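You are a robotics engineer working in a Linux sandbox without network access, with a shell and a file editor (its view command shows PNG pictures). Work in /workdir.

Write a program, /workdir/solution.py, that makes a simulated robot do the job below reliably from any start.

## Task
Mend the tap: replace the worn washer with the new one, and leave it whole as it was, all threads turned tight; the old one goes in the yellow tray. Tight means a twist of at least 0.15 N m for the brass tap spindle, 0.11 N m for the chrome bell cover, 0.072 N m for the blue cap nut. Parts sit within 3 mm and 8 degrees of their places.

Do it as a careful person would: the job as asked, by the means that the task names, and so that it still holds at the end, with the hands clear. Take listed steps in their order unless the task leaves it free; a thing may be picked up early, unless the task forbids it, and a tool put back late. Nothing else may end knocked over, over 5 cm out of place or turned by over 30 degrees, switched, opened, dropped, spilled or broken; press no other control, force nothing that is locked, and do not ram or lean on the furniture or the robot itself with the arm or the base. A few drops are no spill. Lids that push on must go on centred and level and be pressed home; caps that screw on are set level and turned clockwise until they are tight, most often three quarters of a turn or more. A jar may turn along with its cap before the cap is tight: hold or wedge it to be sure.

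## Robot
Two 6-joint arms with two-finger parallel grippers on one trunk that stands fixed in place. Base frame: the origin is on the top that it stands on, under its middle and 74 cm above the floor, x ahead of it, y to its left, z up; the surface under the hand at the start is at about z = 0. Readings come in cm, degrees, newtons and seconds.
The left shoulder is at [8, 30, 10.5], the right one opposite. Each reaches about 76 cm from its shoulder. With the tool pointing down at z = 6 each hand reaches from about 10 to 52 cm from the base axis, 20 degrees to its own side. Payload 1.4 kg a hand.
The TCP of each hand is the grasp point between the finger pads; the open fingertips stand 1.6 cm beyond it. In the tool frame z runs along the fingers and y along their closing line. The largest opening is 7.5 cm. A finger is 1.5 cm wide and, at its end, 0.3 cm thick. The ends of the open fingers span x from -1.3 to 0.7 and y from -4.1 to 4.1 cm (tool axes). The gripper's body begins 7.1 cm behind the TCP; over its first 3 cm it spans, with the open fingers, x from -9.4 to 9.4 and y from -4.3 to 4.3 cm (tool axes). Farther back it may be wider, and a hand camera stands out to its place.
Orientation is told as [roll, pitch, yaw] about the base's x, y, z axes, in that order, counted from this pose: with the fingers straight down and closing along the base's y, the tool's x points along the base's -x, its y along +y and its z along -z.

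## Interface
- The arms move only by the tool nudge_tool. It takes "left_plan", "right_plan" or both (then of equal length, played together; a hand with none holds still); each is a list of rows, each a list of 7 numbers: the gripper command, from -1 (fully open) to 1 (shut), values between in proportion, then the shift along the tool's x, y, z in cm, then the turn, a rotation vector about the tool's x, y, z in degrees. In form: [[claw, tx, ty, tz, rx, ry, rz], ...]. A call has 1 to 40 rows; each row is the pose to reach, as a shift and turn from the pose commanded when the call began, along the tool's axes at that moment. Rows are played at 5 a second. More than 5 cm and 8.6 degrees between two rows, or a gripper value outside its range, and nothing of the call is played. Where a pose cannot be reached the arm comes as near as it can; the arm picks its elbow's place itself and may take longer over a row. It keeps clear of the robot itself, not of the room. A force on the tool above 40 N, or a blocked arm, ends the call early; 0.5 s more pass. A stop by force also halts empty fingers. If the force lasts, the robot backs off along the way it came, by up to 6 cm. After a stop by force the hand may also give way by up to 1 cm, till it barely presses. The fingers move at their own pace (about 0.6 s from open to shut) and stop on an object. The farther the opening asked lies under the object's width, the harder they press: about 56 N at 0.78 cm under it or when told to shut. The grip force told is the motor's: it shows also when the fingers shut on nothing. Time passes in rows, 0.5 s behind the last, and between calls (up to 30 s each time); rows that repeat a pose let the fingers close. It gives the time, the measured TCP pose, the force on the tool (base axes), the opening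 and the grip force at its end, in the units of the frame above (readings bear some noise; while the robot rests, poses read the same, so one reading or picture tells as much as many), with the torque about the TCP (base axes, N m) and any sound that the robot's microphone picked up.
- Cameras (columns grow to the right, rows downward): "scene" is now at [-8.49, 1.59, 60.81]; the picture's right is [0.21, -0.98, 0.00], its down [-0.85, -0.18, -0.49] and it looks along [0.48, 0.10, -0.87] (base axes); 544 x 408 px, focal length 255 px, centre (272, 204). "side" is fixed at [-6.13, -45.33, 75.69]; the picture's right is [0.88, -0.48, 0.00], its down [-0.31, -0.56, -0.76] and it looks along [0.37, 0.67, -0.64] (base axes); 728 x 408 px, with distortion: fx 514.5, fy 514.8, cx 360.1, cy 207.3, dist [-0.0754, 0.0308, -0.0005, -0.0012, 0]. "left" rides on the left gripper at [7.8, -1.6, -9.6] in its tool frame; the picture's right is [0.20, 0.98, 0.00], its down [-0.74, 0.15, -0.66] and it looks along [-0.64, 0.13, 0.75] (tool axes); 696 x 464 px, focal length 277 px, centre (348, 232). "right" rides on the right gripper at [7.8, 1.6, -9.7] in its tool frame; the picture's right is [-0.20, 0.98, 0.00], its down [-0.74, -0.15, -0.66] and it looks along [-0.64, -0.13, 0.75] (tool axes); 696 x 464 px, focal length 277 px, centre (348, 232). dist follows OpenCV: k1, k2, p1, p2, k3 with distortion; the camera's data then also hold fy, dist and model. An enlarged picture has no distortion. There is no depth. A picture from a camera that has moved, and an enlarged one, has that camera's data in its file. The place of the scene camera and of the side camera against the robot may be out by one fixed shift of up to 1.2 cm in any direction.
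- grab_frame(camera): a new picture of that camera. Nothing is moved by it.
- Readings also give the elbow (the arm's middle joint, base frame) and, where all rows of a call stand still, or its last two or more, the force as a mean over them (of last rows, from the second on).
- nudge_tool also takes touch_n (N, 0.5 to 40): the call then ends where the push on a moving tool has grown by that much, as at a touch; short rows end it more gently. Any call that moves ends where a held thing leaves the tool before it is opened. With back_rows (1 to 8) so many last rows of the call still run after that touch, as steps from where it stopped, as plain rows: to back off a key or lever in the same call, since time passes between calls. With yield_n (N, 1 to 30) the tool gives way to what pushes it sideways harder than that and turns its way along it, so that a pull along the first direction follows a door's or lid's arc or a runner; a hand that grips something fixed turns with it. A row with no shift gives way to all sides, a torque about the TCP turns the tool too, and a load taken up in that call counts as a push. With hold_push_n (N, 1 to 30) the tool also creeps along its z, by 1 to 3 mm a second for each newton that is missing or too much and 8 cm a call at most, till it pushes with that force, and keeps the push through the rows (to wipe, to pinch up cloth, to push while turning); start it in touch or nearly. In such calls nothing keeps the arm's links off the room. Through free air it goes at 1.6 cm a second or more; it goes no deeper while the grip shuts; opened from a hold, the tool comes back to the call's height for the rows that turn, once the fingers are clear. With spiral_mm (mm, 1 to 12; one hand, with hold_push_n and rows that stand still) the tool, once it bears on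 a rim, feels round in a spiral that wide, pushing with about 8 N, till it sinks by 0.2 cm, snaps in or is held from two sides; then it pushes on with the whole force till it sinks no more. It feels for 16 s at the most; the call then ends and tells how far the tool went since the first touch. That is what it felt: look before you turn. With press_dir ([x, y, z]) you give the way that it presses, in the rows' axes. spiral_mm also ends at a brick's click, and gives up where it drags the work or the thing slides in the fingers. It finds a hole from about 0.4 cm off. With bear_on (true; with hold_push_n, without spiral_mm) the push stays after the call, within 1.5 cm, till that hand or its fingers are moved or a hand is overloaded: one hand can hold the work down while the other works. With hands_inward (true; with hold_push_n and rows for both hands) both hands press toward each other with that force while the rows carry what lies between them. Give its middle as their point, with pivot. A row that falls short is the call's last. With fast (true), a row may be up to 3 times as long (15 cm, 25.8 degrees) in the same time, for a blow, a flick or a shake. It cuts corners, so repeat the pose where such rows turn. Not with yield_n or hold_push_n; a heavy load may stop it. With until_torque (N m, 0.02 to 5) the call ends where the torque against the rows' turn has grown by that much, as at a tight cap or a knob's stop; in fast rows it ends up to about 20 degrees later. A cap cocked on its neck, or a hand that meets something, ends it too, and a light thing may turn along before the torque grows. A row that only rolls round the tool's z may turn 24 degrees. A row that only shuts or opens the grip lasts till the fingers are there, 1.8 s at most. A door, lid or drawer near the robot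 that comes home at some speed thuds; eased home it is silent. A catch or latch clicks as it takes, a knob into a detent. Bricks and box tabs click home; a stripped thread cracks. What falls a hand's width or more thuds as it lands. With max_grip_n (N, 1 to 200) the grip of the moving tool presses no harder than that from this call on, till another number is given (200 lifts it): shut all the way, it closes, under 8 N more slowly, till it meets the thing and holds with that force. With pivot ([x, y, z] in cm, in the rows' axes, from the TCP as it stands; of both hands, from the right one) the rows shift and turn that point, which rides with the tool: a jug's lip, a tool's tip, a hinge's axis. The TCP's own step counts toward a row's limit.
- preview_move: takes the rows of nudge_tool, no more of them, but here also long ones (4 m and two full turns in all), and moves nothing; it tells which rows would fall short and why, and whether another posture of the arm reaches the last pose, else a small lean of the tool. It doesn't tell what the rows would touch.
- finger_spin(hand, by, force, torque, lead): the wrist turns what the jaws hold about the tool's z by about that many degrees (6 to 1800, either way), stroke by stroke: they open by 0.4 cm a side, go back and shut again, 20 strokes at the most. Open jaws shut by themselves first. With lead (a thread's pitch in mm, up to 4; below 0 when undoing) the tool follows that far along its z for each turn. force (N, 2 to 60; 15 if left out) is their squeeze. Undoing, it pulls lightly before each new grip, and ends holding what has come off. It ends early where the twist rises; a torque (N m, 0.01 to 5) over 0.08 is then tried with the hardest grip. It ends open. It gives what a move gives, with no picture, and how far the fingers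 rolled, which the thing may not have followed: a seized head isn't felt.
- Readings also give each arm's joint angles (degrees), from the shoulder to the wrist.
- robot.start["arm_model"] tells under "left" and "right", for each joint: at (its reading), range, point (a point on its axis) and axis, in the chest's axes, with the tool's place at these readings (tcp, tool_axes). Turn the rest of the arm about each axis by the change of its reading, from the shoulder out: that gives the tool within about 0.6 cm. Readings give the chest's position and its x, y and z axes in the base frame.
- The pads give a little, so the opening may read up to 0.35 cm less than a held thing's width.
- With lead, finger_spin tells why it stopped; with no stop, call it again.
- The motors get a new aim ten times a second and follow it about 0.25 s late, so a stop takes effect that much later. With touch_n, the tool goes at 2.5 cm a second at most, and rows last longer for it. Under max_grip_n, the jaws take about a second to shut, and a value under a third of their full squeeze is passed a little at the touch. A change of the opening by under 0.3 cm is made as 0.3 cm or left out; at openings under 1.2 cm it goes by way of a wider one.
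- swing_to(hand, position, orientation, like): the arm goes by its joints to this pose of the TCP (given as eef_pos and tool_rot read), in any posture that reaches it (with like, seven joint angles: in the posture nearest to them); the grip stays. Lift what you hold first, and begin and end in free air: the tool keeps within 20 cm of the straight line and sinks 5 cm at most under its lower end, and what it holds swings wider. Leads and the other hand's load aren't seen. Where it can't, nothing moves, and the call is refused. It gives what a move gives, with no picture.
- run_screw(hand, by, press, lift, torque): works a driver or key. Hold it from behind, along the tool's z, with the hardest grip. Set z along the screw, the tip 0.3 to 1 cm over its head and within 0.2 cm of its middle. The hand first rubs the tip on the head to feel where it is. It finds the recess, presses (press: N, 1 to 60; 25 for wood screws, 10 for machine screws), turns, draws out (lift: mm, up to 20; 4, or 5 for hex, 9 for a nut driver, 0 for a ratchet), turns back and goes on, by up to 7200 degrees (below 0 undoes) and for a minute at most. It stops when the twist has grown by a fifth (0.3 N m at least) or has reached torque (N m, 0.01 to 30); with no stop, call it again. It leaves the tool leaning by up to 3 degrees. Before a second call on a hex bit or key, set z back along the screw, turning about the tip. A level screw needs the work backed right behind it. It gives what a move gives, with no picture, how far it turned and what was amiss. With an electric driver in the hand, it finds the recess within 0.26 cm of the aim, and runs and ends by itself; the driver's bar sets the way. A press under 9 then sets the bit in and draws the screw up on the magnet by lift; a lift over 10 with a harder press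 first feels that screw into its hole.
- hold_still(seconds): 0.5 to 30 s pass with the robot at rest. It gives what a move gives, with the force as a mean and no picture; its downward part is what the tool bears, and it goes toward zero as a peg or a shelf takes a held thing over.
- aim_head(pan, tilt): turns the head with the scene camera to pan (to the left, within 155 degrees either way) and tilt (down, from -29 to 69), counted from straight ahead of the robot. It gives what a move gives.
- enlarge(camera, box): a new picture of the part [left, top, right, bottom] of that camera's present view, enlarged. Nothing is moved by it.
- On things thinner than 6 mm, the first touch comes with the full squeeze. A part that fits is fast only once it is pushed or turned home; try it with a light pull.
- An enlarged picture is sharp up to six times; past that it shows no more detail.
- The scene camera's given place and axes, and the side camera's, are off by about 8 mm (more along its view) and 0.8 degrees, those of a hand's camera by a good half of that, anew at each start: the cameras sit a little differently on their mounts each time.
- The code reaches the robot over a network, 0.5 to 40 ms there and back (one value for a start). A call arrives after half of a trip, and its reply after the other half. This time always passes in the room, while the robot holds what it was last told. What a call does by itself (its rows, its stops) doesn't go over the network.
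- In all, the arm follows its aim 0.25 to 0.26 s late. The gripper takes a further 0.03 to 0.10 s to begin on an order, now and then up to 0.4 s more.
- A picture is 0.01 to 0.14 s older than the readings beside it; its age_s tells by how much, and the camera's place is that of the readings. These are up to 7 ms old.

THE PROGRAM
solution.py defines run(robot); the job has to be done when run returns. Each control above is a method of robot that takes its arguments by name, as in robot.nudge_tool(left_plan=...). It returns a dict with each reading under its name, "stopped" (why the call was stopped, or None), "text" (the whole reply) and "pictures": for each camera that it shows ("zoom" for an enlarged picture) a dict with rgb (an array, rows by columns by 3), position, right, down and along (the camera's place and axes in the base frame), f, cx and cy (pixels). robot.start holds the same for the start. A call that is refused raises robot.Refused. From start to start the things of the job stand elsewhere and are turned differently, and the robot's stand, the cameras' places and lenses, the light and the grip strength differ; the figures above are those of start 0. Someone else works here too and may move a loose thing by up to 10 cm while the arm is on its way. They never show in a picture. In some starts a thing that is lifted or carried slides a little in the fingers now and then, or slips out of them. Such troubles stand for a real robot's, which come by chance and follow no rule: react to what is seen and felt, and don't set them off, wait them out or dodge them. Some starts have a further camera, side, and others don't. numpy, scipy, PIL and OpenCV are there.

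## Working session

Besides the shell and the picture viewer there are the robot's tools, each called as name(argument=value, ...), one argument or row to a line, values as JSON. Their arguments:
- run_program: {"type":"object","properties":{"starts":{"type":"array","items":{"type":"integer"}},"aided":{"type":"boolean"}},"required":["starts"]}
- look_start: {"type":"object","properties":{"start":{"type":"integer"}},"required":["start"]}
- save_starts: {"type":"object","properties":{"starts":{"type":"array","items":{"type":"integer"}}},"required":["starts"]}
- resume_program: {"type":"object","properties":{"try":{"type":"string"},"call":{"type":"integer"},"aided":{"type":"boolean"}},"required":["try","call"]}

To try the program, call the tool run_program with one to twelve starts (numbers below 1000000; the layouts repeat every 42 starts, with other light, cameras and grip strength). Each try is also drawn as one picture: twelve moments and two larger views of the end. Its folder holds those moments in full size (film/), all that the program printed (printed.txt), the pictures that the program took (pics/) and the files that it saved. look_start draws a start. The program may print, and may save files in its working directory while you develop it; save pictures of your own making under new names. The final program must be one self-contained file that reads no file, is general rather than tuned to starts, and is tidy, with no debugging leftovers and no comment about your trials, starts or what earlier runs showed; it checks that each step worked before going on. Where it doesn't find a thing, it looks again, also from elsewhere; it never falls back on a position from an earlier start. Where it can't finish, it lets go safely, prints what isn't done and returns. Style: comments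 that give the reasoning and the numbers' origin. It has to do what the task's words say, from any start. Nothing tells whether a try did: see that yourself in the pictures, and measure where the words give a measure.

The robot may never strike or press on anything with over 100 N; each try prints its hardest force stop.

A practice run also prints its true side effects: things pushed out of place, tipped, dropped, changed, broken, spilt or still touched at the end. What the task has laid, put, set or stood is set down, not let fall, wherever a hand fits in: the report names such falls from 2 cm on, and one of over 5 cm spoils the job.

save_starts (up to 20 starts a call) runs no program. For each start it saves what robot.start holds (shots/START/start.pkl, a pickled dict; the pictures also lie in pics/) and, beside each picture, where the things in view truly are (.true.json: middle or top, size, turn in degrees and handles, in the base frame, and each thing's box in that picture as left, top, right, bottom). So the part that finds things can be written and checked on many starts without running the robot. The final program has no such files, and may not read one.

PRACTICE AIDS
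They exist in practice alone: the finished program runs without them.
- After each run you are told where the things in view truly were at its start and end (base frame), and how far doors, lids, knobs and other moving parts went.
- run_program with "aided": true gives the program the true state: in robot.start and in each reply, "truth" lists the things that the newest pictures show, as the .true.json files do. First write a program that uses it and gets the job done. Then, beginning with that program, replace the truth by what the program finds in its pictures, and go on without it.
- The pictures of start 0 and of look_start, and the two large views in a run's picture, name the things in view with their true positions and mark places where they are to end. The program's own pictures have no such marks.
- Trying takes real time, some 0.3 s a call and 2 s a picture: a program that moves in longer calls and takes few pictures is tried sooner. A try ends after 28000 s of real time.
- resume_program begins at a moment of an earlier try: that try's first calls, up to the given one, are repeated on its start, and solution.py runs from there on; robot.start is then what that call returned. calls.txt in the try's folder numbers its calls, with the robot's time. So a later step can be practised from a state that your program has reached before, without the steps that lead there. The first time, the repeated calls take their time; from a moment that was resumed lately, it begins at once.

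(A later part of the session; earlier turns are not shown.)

```bash
cd /workdir && cat src/a_geometry.py src/b_shapes.py
```

```text
"""Mends the tap with the left arm: cap nut, handle, bell and spindle come off and wait on the
table, the worn washer goes into the yellow tray, and all is put together again round the new one.

The readings are degrees out, and the parts fit within a millimetre or two. So the arm is first
calibrated against the tap, and every fine move is steered by a picture of the hand camera that shows
both the part and the place where it goes. Units: cm, degrees, N and N m. Poses are 4 x 4 matrices.
"""
from dataclasses import dataclass

import cv2
import numpy as np
from scipy.optimize import least_squares
from scipy.spatial import cKDTree


class Mishap(Exception):
    """A step went wrong; it may be tried again."""


class TapMoved(Mishap):
    """The tap has to be found anew."""


class GiveUp(Exception):
    """The job cannot be finished."""


# ---------------------------------------------------------------------------------------- geometry

Z = np.array([0.0, 0.0, 1.0])
DOWN = np.diag([-1.0, 1.0, -1.0])  # the tool's axes at roll = pitch = yaw = 0


def unit(v):
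    return v / np.maximum(np.linalg.norm(v, axis=-1, keepdims=True), 1e-12)


def wrap(angle, period=360.0):
    return (angle + period / 2) % period - period / 2


def ramp(x, zero, one):
    return np.clip((x - zero) / (one - zero), 0, 1)


def rot(v):
    return cv2.Rodrigues(np.radians(np.asarray(v, float)))[0]


def rotvec(R):
    v = 0.5 * np.array([R[2, 1] - R[1, 2], R[0, 2] - R[2, 0], R[1, 0] - R[0, 1]])
    return unit(v) * np.degrees(np.arctan2(np.linalg.norm(v), 0.5 * (np.trace(R) - 1)))


def from_axes(axes):
    """The rotation nearest to three axes, which come rounded."""
    u, _, vt = np.linalg.svd(np.array(axes, float).T)
    return u @ vt


def heading(yaw):
    return rot(yaw * Z)[:, 0]


def frame(p=(0, 0, 0), R=np.eye(3)):
    T = np.eye(4)
    T[:3, :3], T[:3, 3] = R, p
    return T


def upright(p=(0, 0, 0), yaw=0.0):
    return frame(p, rot(yaw * Z))


def inverse(T):
    return frame(-T[:3, :3].T @ T[:3, 3], T[:3, :3].T)


def apply(T, points):
    return np.asarray(points, float) @ T[:3, :3].T + T[:3, 3]


def raised(T, by):
    return frame(by * Z) @ T


def turned(T, centre, by):
    """T turned about the plumb line through centre."""
    return upright(centre, by) @ frame(-centre) @ T


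def gap(A, B):
    """Shift and turn that take pose B to pose A, in base axes."""
    return np.r_[A[:3, 3] - B[:3, 3], rotvec(A[:3, :3] @ B[:3, :3].T)]


def plus(T, d):
    return frame(T[:3, 3] + d[:3], rot(d[3:]) @ T[:3, :3])


def yaw_of(T):
    return np.degrees(np.arctan2(-T[0, 1], T[1, 1]))


def tilt_of(T):
    return np.degrees(np.arccos(np.clip(T[2, 2], -1, 1)))


def slope_of(T):
    """The yaw toward which the axis tilts."""
    return np.degrees(np.arctan2(T[1, 2], T[0, 2]))


def righted(T):
    return frame(T[:3, 3], rot(tilt_of(T) * heading(slope_of(T) - 90)) @ T[:3, :3])


def lies(T):
    return tilt_of(T) > 45


def grid(xs, ys, zs):
    return np.stack(np.meshgrid(xs, ys, zs), axis=-1)


# ------------------------------------------------------------------------------------------ shapes
# A solid is a stack of rings of corners: an array of rings x corners x 3.

def lathe(*profile, sides=40, turn=0.0):
    a = np.radians(turn + np.arange(sides) * 360.0 / sides)
    return np.array([np.c_[r * np.cos(a), r * np.sin(a), np.full(sides, z)] for r, z in profile])


def loft(*rings):
    """Stack of rectangles, each (x0, x1, y0, y1, z)."""
    return np.array([[[x0, y0, z], [x1, y0, z], [x1, y1, z], [x0, y1, z]] for x0, x1, y0, y1, z in rings], float)


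def block(x0, x1, y0, y1, z0, z1):
    return loft((x0, x1, y0, y1, z0), (x0, x1, y0, y1, z1))


def slab(x0, x1, y0, y1, z0, z1, r):
    """Block with its edges rounded by r."""
    a = np.radians(np.add.outer([180, 270, 0, 90], [0, 30, 60, 90]))
    x, y = np.array([[x0 + r, x1 - r, x1 - r, x0 + r], [y0 + r, y0 + r, y1 - r, y1 - r]])[:, :, None]
    return np.array([np.c_[(x + s * np.cos(a)).ravel(), (y + s * np.sin(a)).ravel(), np.full(16, z)]
                     for s, z in ((0.4 * r, z0), (r, z0 + 0.6 * r), (r, z1 - 0.6 * r), (0.4 * r, z1))])


def level(solid, yaw, z):
    """The solid with its axis laid level, pointing to yaw, at height z."""
    return apply(frame(z * Z, rot(yaw * Z) @ rot([0, 90, 0])), solid)


def spout(radius, z, straight, bend):
    ring = lathe((radius, 0), sides=24)[0] @ rot([90, 0, 0]).T
    curve = [apply(frame([0, -straight, z - bend], rot([a, 0, 0])), ring + bend * Z) for a in np.linspace(0, 80, 7)]
    return np.array([ring + [0, -1.5, z]] + curve)


def line(colour, r, z, **options):
    return colour, lathe((r, z - 0.001), (r, z + 0.001), **options), 'line'


class Shape:
    """Edges and convex hulls of a thing made of pieces (colour, solid, kind).

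    Kinds: 'round' shows its outline only, 'sharp' its creases too; a 'line' is a rim drawn on another piece.
    """

    def __init__(self, *pieces):
        rows, self.hulls = [], []
        for colour, V, kind in pieces:
            after = np.roll(V, -1, axis=1)
            side = unit(np.cross(after[1:] - V[:-1], V[1:] - after[:-1]))
            middle = V.mean(1, keepdims=True)
            up = unit(np.cross(V - middle, after - middle).sum(1, keepdims=True)).repeat(V.shape[1], axis=1)
            faces = np.concatenate([-up[:1], side, up[-1:]])
            tags = [COLOURS.index(colour), kind == 'line', kind != 'round']
            for edges in ((V, after, faces[:-1], faces[1:]), (V[:-1], V[1:], np.roll(side, 1, axis=1), side)):
                edges = np.concatenate(edges, axis=2).reshape(-1, 12)
                rows.append(np.c_[edges, np.tile(tags, (len(edges), 1))])
            for k in range(0 if kind == 'line' else len(V) - 1):
                normals, corners = np.vstack([side[k], -up[k, 0], up[k + 1, 0]]), V[k:k + 2].reshape(-1, 3)
                centre = corners.mean(0)
                self.hulls.append((normals, (corners @ normals.T).max(0), centre,
                                   np.linalg.norm(corners - centre, axis=1).max()))
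        e = np.vstack(rows)
        self.a, self.b, self.n1, self.n2 = e[:, 0:3], e[:, 3:6], e[:, 6:9], e[:, 9:12]
        self.colour, self.line = e[:, 12].astype(int), e[:, 13] > 0
        self.crease = (e[:, 14] > 0) & ((self.n1 * self.n2).sum(1) < 0.85)
        self.height, self.size = self.a[:, 2].max(), np.ptp(self.a, axis=0).max()
        self.middle = self.height / 2 * Z
        wire = np.vstack([self.a + t * (self.b - self.a) for t in np.linspace(0, 1, 40)])
        self.cloud = wire[np.unique(np.round(wire / 0.4), axis=0, return_index=True)[1]]

    def hides(self, eye, points):
        """Which points have this thing between them and the eye (all in its own frame)."""
        length = np.linalg.norm(eye - points, axis=1)
        ray = (eye - points) / length[:, None]
        hidden = np.zeros(len(points), bool)
        for normals, bounds, centre, radius in self.hulls:
            near = np.flatnonzero(~hidden & (np.linalg.norm(np.cross(centre - points, ray), axis=1) < radius))
            rate, room = ray[near] @ normals.T, bounds - 0.004 - points[near] @ normals.T
            t = room / np.where(np.abs(rate) < 1e-9, 1e-9, rate)
            enter = np.where(rate < 0, t, 0).max(1, initial=0)
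            leave = np.minimum(np.where(rate >= 0, t, np.inf).min(1, initial=np.inf), length[near])
            hidden[near] = leave > np.maximum(enter, 0.04)  # a point on the surface doesn't hide itself
        return hidden

    def edges(self, eye, spacing):
        """Points on the outline and the facing creases, spacing radians apart as seen from the eye."""
        front1, front2 = ((n * (eye - self.a)).sum(1) > 0 for n in (self.n1, self.n2))
        shown = np.flatnonzero((front1 != front2) | (front1 & front2 & self.crease))
        lengths = np.linalg.norm(unit(self.a[shown] - eye) - unit(self.b[shown] - eye), axis=1) / spacing
        ends = np.cumsum(lengths)
        marks = np.arange(0.5, lengths.sum())
        k = np.searchsorted(ends, marks)
        i, t = shown[k], 1 - (ends[k] - marks) / lengths[k]
        self.last = i, t  #D
        along = self.b[i] - self.a[i]
        outline = (front1 != front2)[i] & ~self.line[i]
        return self.a[i] + along * t[:, None], unit(along), self.n1[i] + self.n2[i], outline, self.colour[i]


COLOURS = ['green', 'brass', 'blue', 'red', 'dark', 'chrome', 'paper']

# The things' sizes, measured by fitting these models to close-up pictures. Each stands on its origin,
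# with z along its axis; the holder's origin is on the table under the tap's axis, the spout toward -y.
HOLDER = Shape(
    ('green', slab(-6.98, 6.98, -5.99, 6.47, 0.22, 1.35, 0.19), 'round'),
    ('green', slab(-2.98, 2.98, 5.31, 6.27, 0.5, 6.58, 0.19), 'round'),
    ('brass', lathe((1.16, 2.82), (1.62, 3.43), (1.95, 5.72)), 'round'),
    ('brass', lathe((2.15, 5.72), (2.15, 6.17), (2.10, 6.22)), 'round'),
    ('brass', lathe((1.77, 6.1), (1.77, 6.89), (1.69, 7.1)), 'round'),
    line('brass', 1.69, 7.1), line('brass', 1.18, 7.1),
    ('brass', spout(0.82, 4.21, 4.15, 1.94), 'round'),
    ('brass', level(lathe((1.03, 1.5), (1.03, 4.87), sides=24), 90, 4.21), 'round'),
    ('brass', level(lathe((2.08, 4.87), (2.08, 5.31), sides=6), 90, 4.21), 'round'))
CAP = Shape(
    ('blue', lathe((0.77, 0), (0.77, 0.25)), 'round'),
    ('blue', lathe((1.01, 0.25), (1.01, 1.08), (0.93, 1.23), (0.86, 1.38), (0.65, 1.52), (0.5, 1.63), (0.1, 1.8)), 'round'))
HANDLE = Shape(
    ('chrome', lathe((1.05, 0), (1.14, 0.09), (1.14, 1.11), (1.05, 1.2)), 'round'),
    line('chrome', 0.54, 1.2, sides=4, turn=45),
    *[('chrome', level(lathe((0.43, 0.9), (0.38, 1.80), (0.55, 2.22), (0.55, 2.59), (0.31, 2.9), sides=16),
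                       yaw, 0.6), 'round') for yaw in (0, 90, 180, 270)])
BELL = Shape(
    ('chrome', lathe((2.21, 0), (2.22, 2.34), (1.41, 4.30), (1.08, 4.7)), 'round'),
    line('chrome', 2.22, 2.34), line('chrome', 1.08, 4.7), line('chrome', 0.66, 4.7))
SPINDLE = Shape(
    ('brass', lathe((0.85, 0), (0.85, 0.64)), 'sharp'),
    ('brass', lathe((1.386, 0.64), (1.386, 2.08), sides=6, turn=30), 'sharp'),
    ('brass', lathe((0.89, 2.08), (0.89, 3.48), (0.56, 3.78), (0.56, 5.68)), 'round'),
    ('brass', lathe((0.22, 6.69), (0.22, 7.52), (0.16, 7.6), sides=24), 'round'))
# The spindle's square is kept apart, as the hexagon doesn't tell its turn.
SQUARE = Shape(('brass', lathe((0.502, 5.68), (0.502, 6.58), (0.35, 6.69), sides=4, turn=45), 'sharp'))
# The washers' polished stems mirror what is round them, as chrome does.
STEM = ('chrome', lathe((0.35, 0.43), (0.35, 3.25), (0.23, 3.39), sides=24), 'round'), line('chrome', 0.23, 3.39)
NEW = Shape(('red', lathe((0.95, 0), (0.95, 0.43)), 'sharp'), *STEM)
WORN = Shape(('dark', lathe((0.94, 0), (0.94, 0.43)), 'round'), *STEM)
# The leaflet leans back from the middle of its foot; the green is its drawing of the plate from above.
EASEL = frame(R=rot([0, 30, 0]))
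LEAFLET = Shape(('paper', apply(EASEL, loft(*[(0, 0.3, -21, 21, z) for z in np.linspace(0, 30.2, 12)])), 'round'),
                ('green', apply(EASEL, block(-0.05, 0, -19.3, -11.4, 2.05, 11.0)), 'round'))

# A finger in tool axes, its pad at y = 0: (x0, x1, thickness, z) from the root to the tip.
FINGER = [(-4.6, 1.2, 3.6, -7.0), (-3.3, 0.75, 1.62, -3.6), (-2.85, 0.71, 1.11, -2.4), (-2.26, 0.64, 0.73, -1.2),
          (-1.73, 0.66, 0.51, 0.0), (-0.55, 0.68, 0.25, 1.3), (-0.33, 0.54, 0.17, 1.4)]
FINGERS = [Shape(('dark', loft(*[(x0, x1, min(0, side * t), max(0, side * t), z) for x0, x1, t, z in FINGER]), 'round'))
           for side in (1, -1)]
PALM = Shape(('dark', block(-4, 2.2, -5, 5, -9, -7), 'round'))
ROOTS = Shape(('dark', block(-6, 1.6, -9, 9, -7.5, -3.3), 'round'))  # masks all but the fingers' ends
LINK = Shape(('dark', lathe((4.2, -3.5), (4.2, 3.5), sides=8), 'round'))  # a stretch of the arm
# The gripper's plate, its motor, the wrist, and the camera on its bracket, for keeping clear of things.
BODY = np.vstack([grid(np.linspace(x0, x1, 11), np.linspace(y0, y1, 7), zs).reshape(-1, 3) for x0, x1, y0, y1, zs in (
    (-6, 1, -4.6, 4.6, [-5.2]), (-9.5, 4, -4.6, 4.6, [-7, -9]), (-3.5, 3.5, -3.5, 3.5, [-12]),
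    (-6, 6, -6, 6, [-16, -21]), (4, 9.5, -3.5, 1, [-7.8, -11]))])
```

```bash
cd /workdir && cat src/d_arm.py
```

```text
# --------------------------------------------------------------------------------------------- arm

PAD = np.array([0.1, 0.0, 1.1])  # where things are gripped, in tool axes: just short of the fingertips


def hand_at(point, yaw, lean):
    """The tool's pose with the pads at point and the fingers leaning from the plumb line toward yaw."""
    R = rot(yaw * Z) @ rot([0, -lean, 0]) @ DOWN
    return frame(point - R @ PAD, R)


def between(start, end, step, turn):
    """Poses that lead from start to end, at most step cm and turn degrees apart."""
    d = gap(end, start)
    n = 1 + int(max(np.linalg.norm(d[:3]) / step, np.linalg.norm(d[3:]) / turn))
    return [plus(start, d * k / n) for k in range(1, n + 1)]


class Chain:
    """The arm's six joints, from the model that the robot gives."""

    def __init__(self, model, chest):
        self.used = [j for j, (low, high) in enumerate(model['range']) if high > low]
        self.zero, self.limits, points, axes = (np.array(model[key], float)[self.used]
                                                for key in ('at', 'range', 'point', 'axis'))
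        self.points, self.axes = points + chest, unit(axes)
        self.home = frame(np.add(model['tcp'], chest), from_axes(model['tool_axes']))

    def forward(self, q):
        """The tool's pose, and a point on each joint's axis and its direction."""
        T, points, axes = np.eye(4), [], []
        for axis, point, angle in zip(self.axes, self.points, q - self.zero):
            points.append(apply(T, point))
            axes.append(T[:3, :3] @ axis)
            T = T @ frame(point, rot(axis * angle)) @ frame(-point)
        return T @ self.home, np.array(points), np.array(axes)

    def tool(self, q):
        return self.forward(q)[0]

    def inverse(self, T, q):
        for _ in range(40):
            now, points, axes = self.forward(q)
            error = gap(T, now)
            if np.abs(error).max() < 1e-4:
                return q
            J = np.c_[np.radians(np.cross(axes, now[:3, 3] - points)), axes].T
            step = np.linalg.solve(J.T @ J + 1e-5 * np.eye(6), J.T @ error)
            q = q + step * min(1.0, 20 / np.abs(step).max())
        return None


class Arm:
    """The left arm. It takes and gives true poses: those of the joints' readings plus their offsets."""

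    def __init__(self, robot):
        self.robot, self.reply = robot, robot.start
        self.chain = Chain(robot.start['arm_model']['left'], np.array(robot.start['chest position']))
        self.base = self.chain.points[0] * [1, 1, 0]
        self.offsets, self.sent, self.opening = np.zeros(6), self.read(), self.width()

    def read(self):
        roll, pitch, yaw = self.reply['left_tool_rot']
        return frame(self.reply['left_eef_pos'], rot([0, 0, yaw]) @ rot([0, pitch, 0]) @ rot([roll, 0, 0]) @ DOWN)

    def width(self):
        return self.reply['left_grip_width']

    def twist(self):
        """Torque against a clockwise turn."""
        return self.reply['left_moment'][2]

    def joints(self, told):
        q = np.array(self.reply['left_joint angles'])[self.chain.used]
        exact = self.chain.inverse(told, q)
        return q if exact is None else exact

    def corrected(self, told):
        return self.chain.tool(self.joints(told) + self.offsets)

    def pose(self):
        return self.corrected(self.read())

    def aim(self):
        return self.corrected(self.sent)

    def bearing(self, point):
        return np.degrees(np.arctan2(*(point - self.base)[1::-1]))

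    def radius(self, point):
        return np.linalg.norm((point - self.base)[..., :2], axis=-1)

    def solve(self, T, margin=2.0):
        """The readings for pose T with the elbow up, or None if a joint gets within margin of its stop."""
        q = self.chain.inverse(T, np.array([-self.bearing(T[:3, 3]), 15, 80, 65, 90, 0]))
        low, high = self.chain.limits.T + self.offsets
        return q - self.offsets if q is not None and np.all((q > low + margin) & (q < high - margin)) else None

    def reaches(self, *poses):
        return all(self.solve(T) is not None for T in poses)

    def reachable(self, T, margin=2.0):
        """T, tipped outward about the pads as far as the wrist needs: it can't point down when high up."""
        pad, across = apply(T, PAD), heading(self.bearing(apply(T, -15 * Z)) - 90)
        for extra in range(60):
            tipped = frame(pad, rot(extra * across)) @ frame(-pad) @ T
            if self.solve(tipped, margin) is not None:
                return tipped
        raise Mishap('a place is out of reach')

    def sweep(self, start, end):
        """Poses on the joints' straight way between two: it leads round the base, and unwinds the wrist."""
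        first, last = self.solve(start), self.solve(end)
        count = 2 + int(np.abs(last - first).max() / 13)
        return [self.chain.tool(q + self.offsets) for q in np.linspace(first, last, count)]

    def play(self, poses, opening=None, **options):
        """One row for each pose. Tells whether the torque stop has ended it; any other stop is a mishap."""
        openings = np.broadcast_to(self.opening if opening is None else opening, len(poses))
        rows = []
        for T, width in zip(poses, openings):
            order = self.chain.tool(self.solve(self.reachable(T, 0.3), 0.0))
            step = inverse(self.sent) @ order
            rows.append([float(v) for v in (1 - width / 3.75, *step[:3, 3], *rotvec(step[:3, :3]))])
        try:
            self.reply = self.robot.nudge_tool(left_plan=rows, **options)
        except self.robot.Refused as refusal:
            raise Mishap(f'a move was refused: {refusal}')
        self.sent, self.opening, stopped = order, float(openings[-1]), self.reply['stopped']
        if 'short' in self.reply['text']: note('SHORT', self.reply['text'][:300])  #D
        astray = np.linalg.norm(gap(self.read(), order)[:3]) > 2.0  # the softness gives 1 cm at most
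        if stopped or astray:
            self.trim()
            if 'torque' not in (stopped or ''):
                raise Mishap(stopped or 'the hand did not get to its place')
        return bool(stopped)

    def move(self, *goals, step=3.5, opening=None):
        poses = [self.aim()]
        for goal in goals:
            poses += between(poses[-1], goal, step, 7.0)
        poses = poses[1:] + poses[-1:]
        for k in range(0, len(poses), 40):
            self.play(poses[k:k + 40], opening)

    def grip(self, opening, **options):
        self.play([self.aim()] * 2, opening, **options)

    def trim(self):
        """Counts further moves from where the hand is. In free air that cancels its sag."""
        self.sent = self.read()

    def settle(self, goal, tries=2, step=3.5):
        """Goes to goal in free air. Corrections come from above, as a move of 1 mm sticks in the joints."""
        self.move(goal, step=step)
        for _ in range(tries):
            if np.abs(gap(goal, self.pose())[:3]).max() < 0.05:
                break
            self.trim()
            self.play([raised(goal, 0.3), goal, goal])

    def rise(self, by, step=0.4):
        """Aims so much above the hand's present height, and tells how far the hand went."""
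        before, aim = self.pose()[2, 3], self.aim()
        self.move(raised(aim, before + by - aim[2, 3]), step=step)
        return self.pose()[2, 3] - before

    def hand(self, tool, width):
        """(shape, pose) of the fingers and the palm."""
        return [(FINGERS[0], tool @ frame([0, width / 2, 0])), (FINGERS[1], tool @ frame([0, -width / 2, 0])),
                (PALM, tool)]

    def links(self):
        """Rough (shape, pose) of the arm, for what it hides from the scene camera."""
        tool, points, _ = self.chain.forward(self.joints(self.read()) + self.offsets)
        ends = [self.base, *points[1:4], apply(tool, -4 * Z)]
        return [(LINK, frame(a + t * (b - a))) for a, b in zip(ends, ends[1:]) for t in np.linspace(0, 1, 5)]
```

```bash
cd /workdir && cat src/c_vision.py
```

```text
# ------------------------------------------------------------------------------------------ vision

def camera_pose(picture):
    return frame(picture['position'], from_axes([picture[key] for key in ('right', 'down', 'along')]))


def chroma(rgb):
    """Red against green, green against blue, and brightness, as logarithms."""
    logs = np.log(rgb + 8.0)
    return logs[..., 0] - logs[..., 1], logs[..., 1] - logs[..., 2], logs[..., 1]


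def likeness(rgb, colour):
    """From 0 to 1. Each ramp runs from near the beige table's value (0.08, 0.2, 5.2) to the colour's."""
    rg, gb, bright = chroma(rgb)
    if colour == 'green':
        return ramp(rg, -0.02, -0.14) * ramp(gb, -0.12, 0.03)
    if colour in ('brass', 'yellow'):
        return ramp(gb, 0.42, 0.75) * ramp(rg, 0.95, 0.7)
    if colour == 'blue':
        return ramp(gb, -0.05, -0.25)
    if colour == 'red':
        return ramp(rg, 0.65, 0.95) * ramp(gb, 0.9, 0.6)
    if colour == 'dark':
        return ramp(bright, 5.2, 4.4) * ramp(np.abs(rg - 0.05), 0.3, 0.15) * ramp(gb, 0.4, 0.2)
    if colour == 'paper':
        return ramp(bright, 4.9, 5.35) * ramp(np.abs(rg - 0.04), 0.15, 0.08) * ramp(gb, 0.27, 0.14)
    if colour == 'table':
        return ramp(np.abs(rg - 0.09), 0.1, 0.05) * ramp(np.abs(gb - 0.23), 0.14, 0.08) * ramp(np.abs(bright - 4.85), 0.6, 0.5)
    if colour == 'grey':
        return ramp(np.abs(rg - 0.05), 0.1, 0.06) * ramp(np.abs(gb - 0.08), 0.16, 0.1) * ramp(np.abs(bright - 4.7), 0.45, 0.3)
    return np.ones_like(rg)  # chrome mirrors anything


class View:
    """A picture with its camera's pose, and the (shape, pose) pairs that may stand in its way."""

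    def __init__(self, picture, gains=1.0, pose=None, screens=()):
        self.picture, self.screens = picture, list(screens)
        self.gains = gains  #D
        self.pose = camera_pose(picture) if pose is None else pose
        self.f, self.centre = picture['f'], np.array([picture['cx'], picture['cy']]) - 0.5
        self.rgb = cv2.GaussianBlur((np.asarray(picture['rgb']) * gains).astype(np.float32), (0, 0), 0.7)
        self.size = np.array(self.rgb.shape[1::-1])

    def project(self, points):
        local = apply(inverse(self.pose), points)
        return local[..., :2] / np.maximum(local[..., 2:], 1e-3) * self.f + self.centre

    def holds(self, uv):
        return np.all((uv > 2) & (uv < self.size - 3), axis=-1)

    def shows(self, points, others=()):
        shown = self.holds(self.project(points))
        for shape, T in self.screens + list(others):
            back = inverse(T)
            shown[shown] = ~shape.hides(apply(back, self.pose[:3, 3]), apply(back, points[shown]))
        return shown

    def colours(self, uv):
        uv = np.clip(uv, -1, self.size).astype(np.float32)
        return cv2.remap(self.rgb, uv[..., 0], uv[..., 1], cv2.INTER_LINEAR, borderMode=cv2.BORDER_REPLICATE)

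    def box(self, point, half):
        """The part of the picture that shows half cm round a point; six times is the sharpest."""
        share = np.clip(2 * half * self.f / max(apply(inverse(self.pose), point)[2], 1.0) / self.size[1], 1 / 6, 1)
        corner = np.clip(self.project(point) - self.size * share / 2, 0, self.size * (1 - share))
        return [int(v) for v in (*corner, *(corner + self.size * share))]

    def from_above(self, centre, half, z, cell, others=()):
        """Map of the level z, true to scale: its points, their colours, and which of them show."""
        steps = np.arange(-half, half, cell)
        points = grid(centre[0] + steps, centre[1] + steps, [z])[:, :, 0]
        return points, self.colours(self.project(points)), self.shows(points, others)

    def balance(self, centre, half):
        """Gains that give the table round centre its usual beige, whatever the light and the camera."""
        _, rgb, shown = self.from_above(centre, half, 0, 0.5)
        rg, gb, bright = chroma(rgb)
        table = shown & (np.abs(rg - 0.08) < 0.12) & (np.abs(gb - 0.21) < 0.09) & (bright > 4.6)
        return np.array([188, 173, 140]) / np.median(rgb[table], axis=0) if table.sum() > 100 else np.ones(3)


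def summits(score, apart, count):
    """Indices of the highest local peaks, best first."""
    peaks = np.argwhere((score == cv2.dilate(score, np.ones((apart, apart)))) & (score > 0))
    return [tuple(p) for p in peaks[np.argsort(-score[tuple(peaks.T)])[:count]]]


def find_oblongs(view, colour, size, centre, half):
    """Flat oblongs of that colour on the table: (score, pose), best first. A whole one scores about 1."""
    cell = 0.4
    points, rgb, shown = view.from_above(centre, half, 1.0, cell)
    votes = ((2 * likeness(rgb, colour) - 1) * shown).astype(np.float32)
    reach = int((np.hypot(*size) / 2 + 3) / cell)
    steps = cell * np.arange(-reach, reach + 1)
    yaws, scores = np.arange(0, 180, 5), []
    for yaw in yaws:
        outside = (np.abs(grid(steps, steps, [0])[:, :, 0] @ rot(yaw * Z))[..., :2] - np.divide(size, 2)).max(-1)
        # The colour inside counts for it, and so does its lack in a 2 cm border.
        kernel = (outside < 0) * 0.7 / (outside < 0).sum()
        border = (outside > 0.5) & (outside < 2.5)
        kernel = (kernel - border * 0.3 / border.sum()).astype(np.float32)
        scores.append(cv2.filter2D(votes, -1, kernel, borderType=cv2.BORDER_CONSTANT))
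    best, which = np.max(scores, axis=0), np.argmax(scores, axis=0)
    return [(best[p], upright(points[p] - Z, yaws[which[p]])) for p in summits(best, 21, 2)]


def oddities(view, centre, half, others):
    """Map of what stands out from its ground: its points, their colours, the ground's, and by how much."""
    points, rgb, shown = view.from_above(centre, half, 1.5, 0.2, others)  # just above the tap's plate
    soft = 15 * np.sqrt(np.minimum(rgb, 280))
    ground = cv2.medianBlur(soft.astype(np.uint8), 45)  # 9 cm, more than the longest part
    shown = cv2.erode(shown.astype(np.uint8), np.ones((5, 5)))
    return points, rgb, (ground / 15.0) ** 2, np.linalg.norm(soft - ground, axis=2) * shown


class Samples:
    """The edge points that a view shows of a group of (shape, place in the group) at pose T."""

    def __init__(self, view, group, T, others, step=4):
        eye, placed, columns = view.pose[:3, 3], [(shape, T @ place) for shape, place in group], []
        for shape, W in placed:
            points, along, outward, outline, colour = shape.edges(apply(inverse(W), eye), step / view.f)
            columns.append(np.c_[apply(W, points), along @ W[:3, :3].T, outward @ W[:3, :3].T, outline, colour])
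            columns[-1] = np.c_[columns[-1], shape.last[0], shape.last[1], np.full(len(points), len(columns) - 1)]  #D
        c = np.vstack(columns)
        c = c[view.shows(c[:, :3], placed + list(others))]
        self.ident = c[:, 11:14]  #D
        uv = view.project(c[:, :3])
        tangent, outward = (view.project(c[:, :3] + 0.01 * c[:, k:k + 3]) - uv for k in (3, 6))
        normal = unit(np.c_[tangent[:, 1], -tangent[:, 0]])
        self.normal = normal * np.where((outward * normal).sum(1, keepdims=True) < 0, -1, 1)
        self.view, self.local = view, apply(inverse(T), c[:, :3])
        self.outline, self.colour = c[:, 9] > 0, c[:, 10].astype(int)

    def strength(self, uv, reach):
        """Along each normal: how strong an edge is there, and how well its inside has the right colour."""
        width = 1 if reach < 10 else 2
        s = np.arange(-reach - 3 * width, reach + 3 * width + 1)
        rgb = self.view.colours(uv[:, None] + s[None, :, None] * self.normal[:, None])
        k = np.arange(3 * width, 3 * width + 2 * reach + 1)

        def both_sides(values, n):
            sums = np.cumsum(np.concatenate([0 * values[:, :1], values], axis=1), axis=1)
            return (sums[:, k] - sums[:, k - n]) / n, (sums[:, k + n + 1] - sums[:, k + 1]) / n
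        step = np.linalg.norm(np.subtract(*both_sides(np.sqrt(rgb + 10.0), width)), axis=2)
        step = step / (step + 1.2)  # saturates, so that a glint doesn't outweigh a true edge
        like = np.ones(rgb.shape[:2], np.float32)
        for colour in np.unique(self.colour):
            like[self.colour == colour] = likeness(rgb[self.colour == colour], COLOURS[colour])
        inside, outside = both_sides(like, 3 * width)
        return step * np.where(self.outline[:, None], 0.1 + 0.5 * inside + 0.9 * np.maximum(inside - outside, 0),
                               0.1 + 0.4 * np.minimum(inside, outside))

    def match(self, T, reach):
        """Gives each point the likeliest edge within reach pixels as its target."""
        uv = self.view.project(apply(T, self.local))
        score, s = self.strength(uv, reach), np.arange(-reach + 1, reach)
        peak = (score[:, 1:-1] >= score[:, :-2]) & (score[:, 1:-1] >= score[:, 2:])
        n, k = np.arange(len(uv)), np.argmax(peak * score[:, 1:-1] * np.exp(-0.5 * (s / (0.8 * reach)) ** 2), axis=1)
        low, top, high = score[n, k], score[n, k + 1], score[n, k + 2]
        offset = s[k] + np.clip(0.5 * (high - low) / np.maximum(2 * top - low - high, 1e-6), -0.5, 0.5)
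        self.target = uv + offset[:, None] * self.normal
        self.weight = peak[n, k] * np.maximum(top - 0.1, 0) ** 2 * self.view.holds(self.target)

    def contrast(self, T, span):
        """How well even faint edges are met, from 0 to 1, at the best shift of up to span pixels."""
        steps = np.arange(-span, span + 1)
        uv = self.view.project(apply(T, self.local)) + grid(steps, steps, [0])[..., :2].reshape(-1, 1, 2)
        inside, outside = (np.sqrt(self.view.colours(uv + side * self.normal) + 10) for side in (-1.2, 1.2))
        step = np.linalg.norm(inside - outside, axis=2)
        return (step / (step + 0.5)).mean(1).max()

    def error(self, T):
        return ((self.view.project(apply(T, self.local)) - self.target) * self.normal).sum(-1)

    def shifts(self, T, span, count):
        """The likeliest shifts of the whole outline in the picture, up to span pixels."""
        pad, uv = span + 5, self.view.project(apply(T, self.local))
        total = np.zeros((2 * span + 1, 2 * span + 1), np.float32)

        def padded(image, blur):
            return np.pad(cv2.GaussianBlur(image.astype(np.float32), (0, 0), blur), pad, 'edge')

        def window(image, at):
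            u, v = np.round(at).astype(int) + pad
            return image[v - span:v + span + 1, u - span:u + span + 1]
        for colour in np.unique(self.colour[self.outline]):
            mine = np.flatnonzero(self.outline & (self.colour == colour))
            if COLOURS[colour] == 'chrome':  # only the edges' direction can be relied on
                down, right = np.gradient(padded(np.sqrt(self.view.rgb.mean(2)), 1.0))
                for at, n in zip(uv[mine], self.normal[mine]):
                    a, b = window(right, at), window(down, at)
                    total += 0.5 * (a * n[0] + b * n[1]) ** 2 / (a * a + b * b + 0.01) / np.sqrt(len(mine))
            else:
                like = padded(likeness(self.view.rgb, COLOURS[colour]), 2.0)
                for at, n in zip(uv[mine], self.normal[mine]):
                    total += (window(like, at - 3 * n) - window(like, at + 3 * n)) / np.sqrt(len(mine))
        total = cv2.GaussianBlur(total, (0, 0), 1.0)
        return [np.array(p[::-1]) - span for p in summits(total - 0.5 * total.max(), 9, count)]


class Guess:
    """A group of shapes thought to be at a pose, give or take sigma: shifts along and turns about the
    axes of the frame `about`. Fitting moves it by x; quality is the share of its edges that are seen."""

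    def __init__(self, group, pose, about, sigma, others=()):
        self.group, self.first, self.about, self.others = group, pose, about, others
        self.sigma, self.x, self.quality = np.asarray(sigma, float), np.zeros(6), 0.0

    @property
    def pose(self):
        return self.moved(self.x)

    def moved(self, x):
        return self.about @ frame(x[:3], rot(x[3:])) @ inverse(self.about) @ self.first

    def fit(self, views, reaches=(8, 5, 3, 3)):
        """Draws the edges to those of the pictures, with less and less regard for far ones."""
        self.quality = 0.0
        for reach in reaches:
            sets = [s for s in (Samples(v, self.group, self.pose, self.others) for v in views) if len(s.local) > 5]
            if not sets:
                return self
            for s in sets:
                s.match(self.pose, reach)
            x0, weight = self.x, np.concatenate([s.weight for s in sets])
            e0, *nudged = (np.concatenate([s.error(T) for s in sets])
                           for T in map(self.moved, x0 + 0.01 * np.eye(7, 6, -1)))
            J = (np.array(nudged) - e0).T / 0.01
            for scale in np.geomspace(0.6 * reach, 0.2 * reach, 6):
                e = e0 + J @ (self.x - x0)
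                w = weight / (1 + (e / scale) ** 2) ** 2 / (2 * scale) ** 2
                self.x = self.x - np.linalg.solve(J.T @ (J * w[:, None]) + np.diag(self.sigma ** -2),
                                                  J.T @ (w * e) + self.x / self.sigma ** 2)
        self.quality = np.mean((np.abs(e0 + J @ (self.x - x0)) < 1.6) & (weight > 0.01))
        return self

    def search(self, views, span, count=3):
        """Like fit, from the likeliest places up to span pixels off in the first view."""
        samples = Samples(views[0], self.group, self.first, self.others)
        if len(samples.local) < 6:
            return self

        def spot(x):
            return views[0].project(apply(self.moved(x), samples.local.mean(0)))
        home, tries = spot(np.zeros(6)), []
        J = np.stack([(spot(d) - home) / 0.01 for d in 0.01 * np.eye(6)], axis=1) * self.sigma
        for shift in samples.shifts(self.first, span, count) or [np.zeros(2)]:
            self.x = np.zeros(6)
            for _ in range(2):
                self.x = self.x + self.sigma * (np.linalg.pinv(J) @ (home + shift - spot(self.x)))
            tries.append((self.fit(views[:1], (16, 12, 8, 5, 3)).quality, self.x))
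        self.x = max(tries, key=lambda t: t[0])[1]
        return self.fit(views)


def best(guesses):
    return max(guesses, key=lambda g: g.quality)


def alone(shape):
    return [(shape, np.eye(4))]
```

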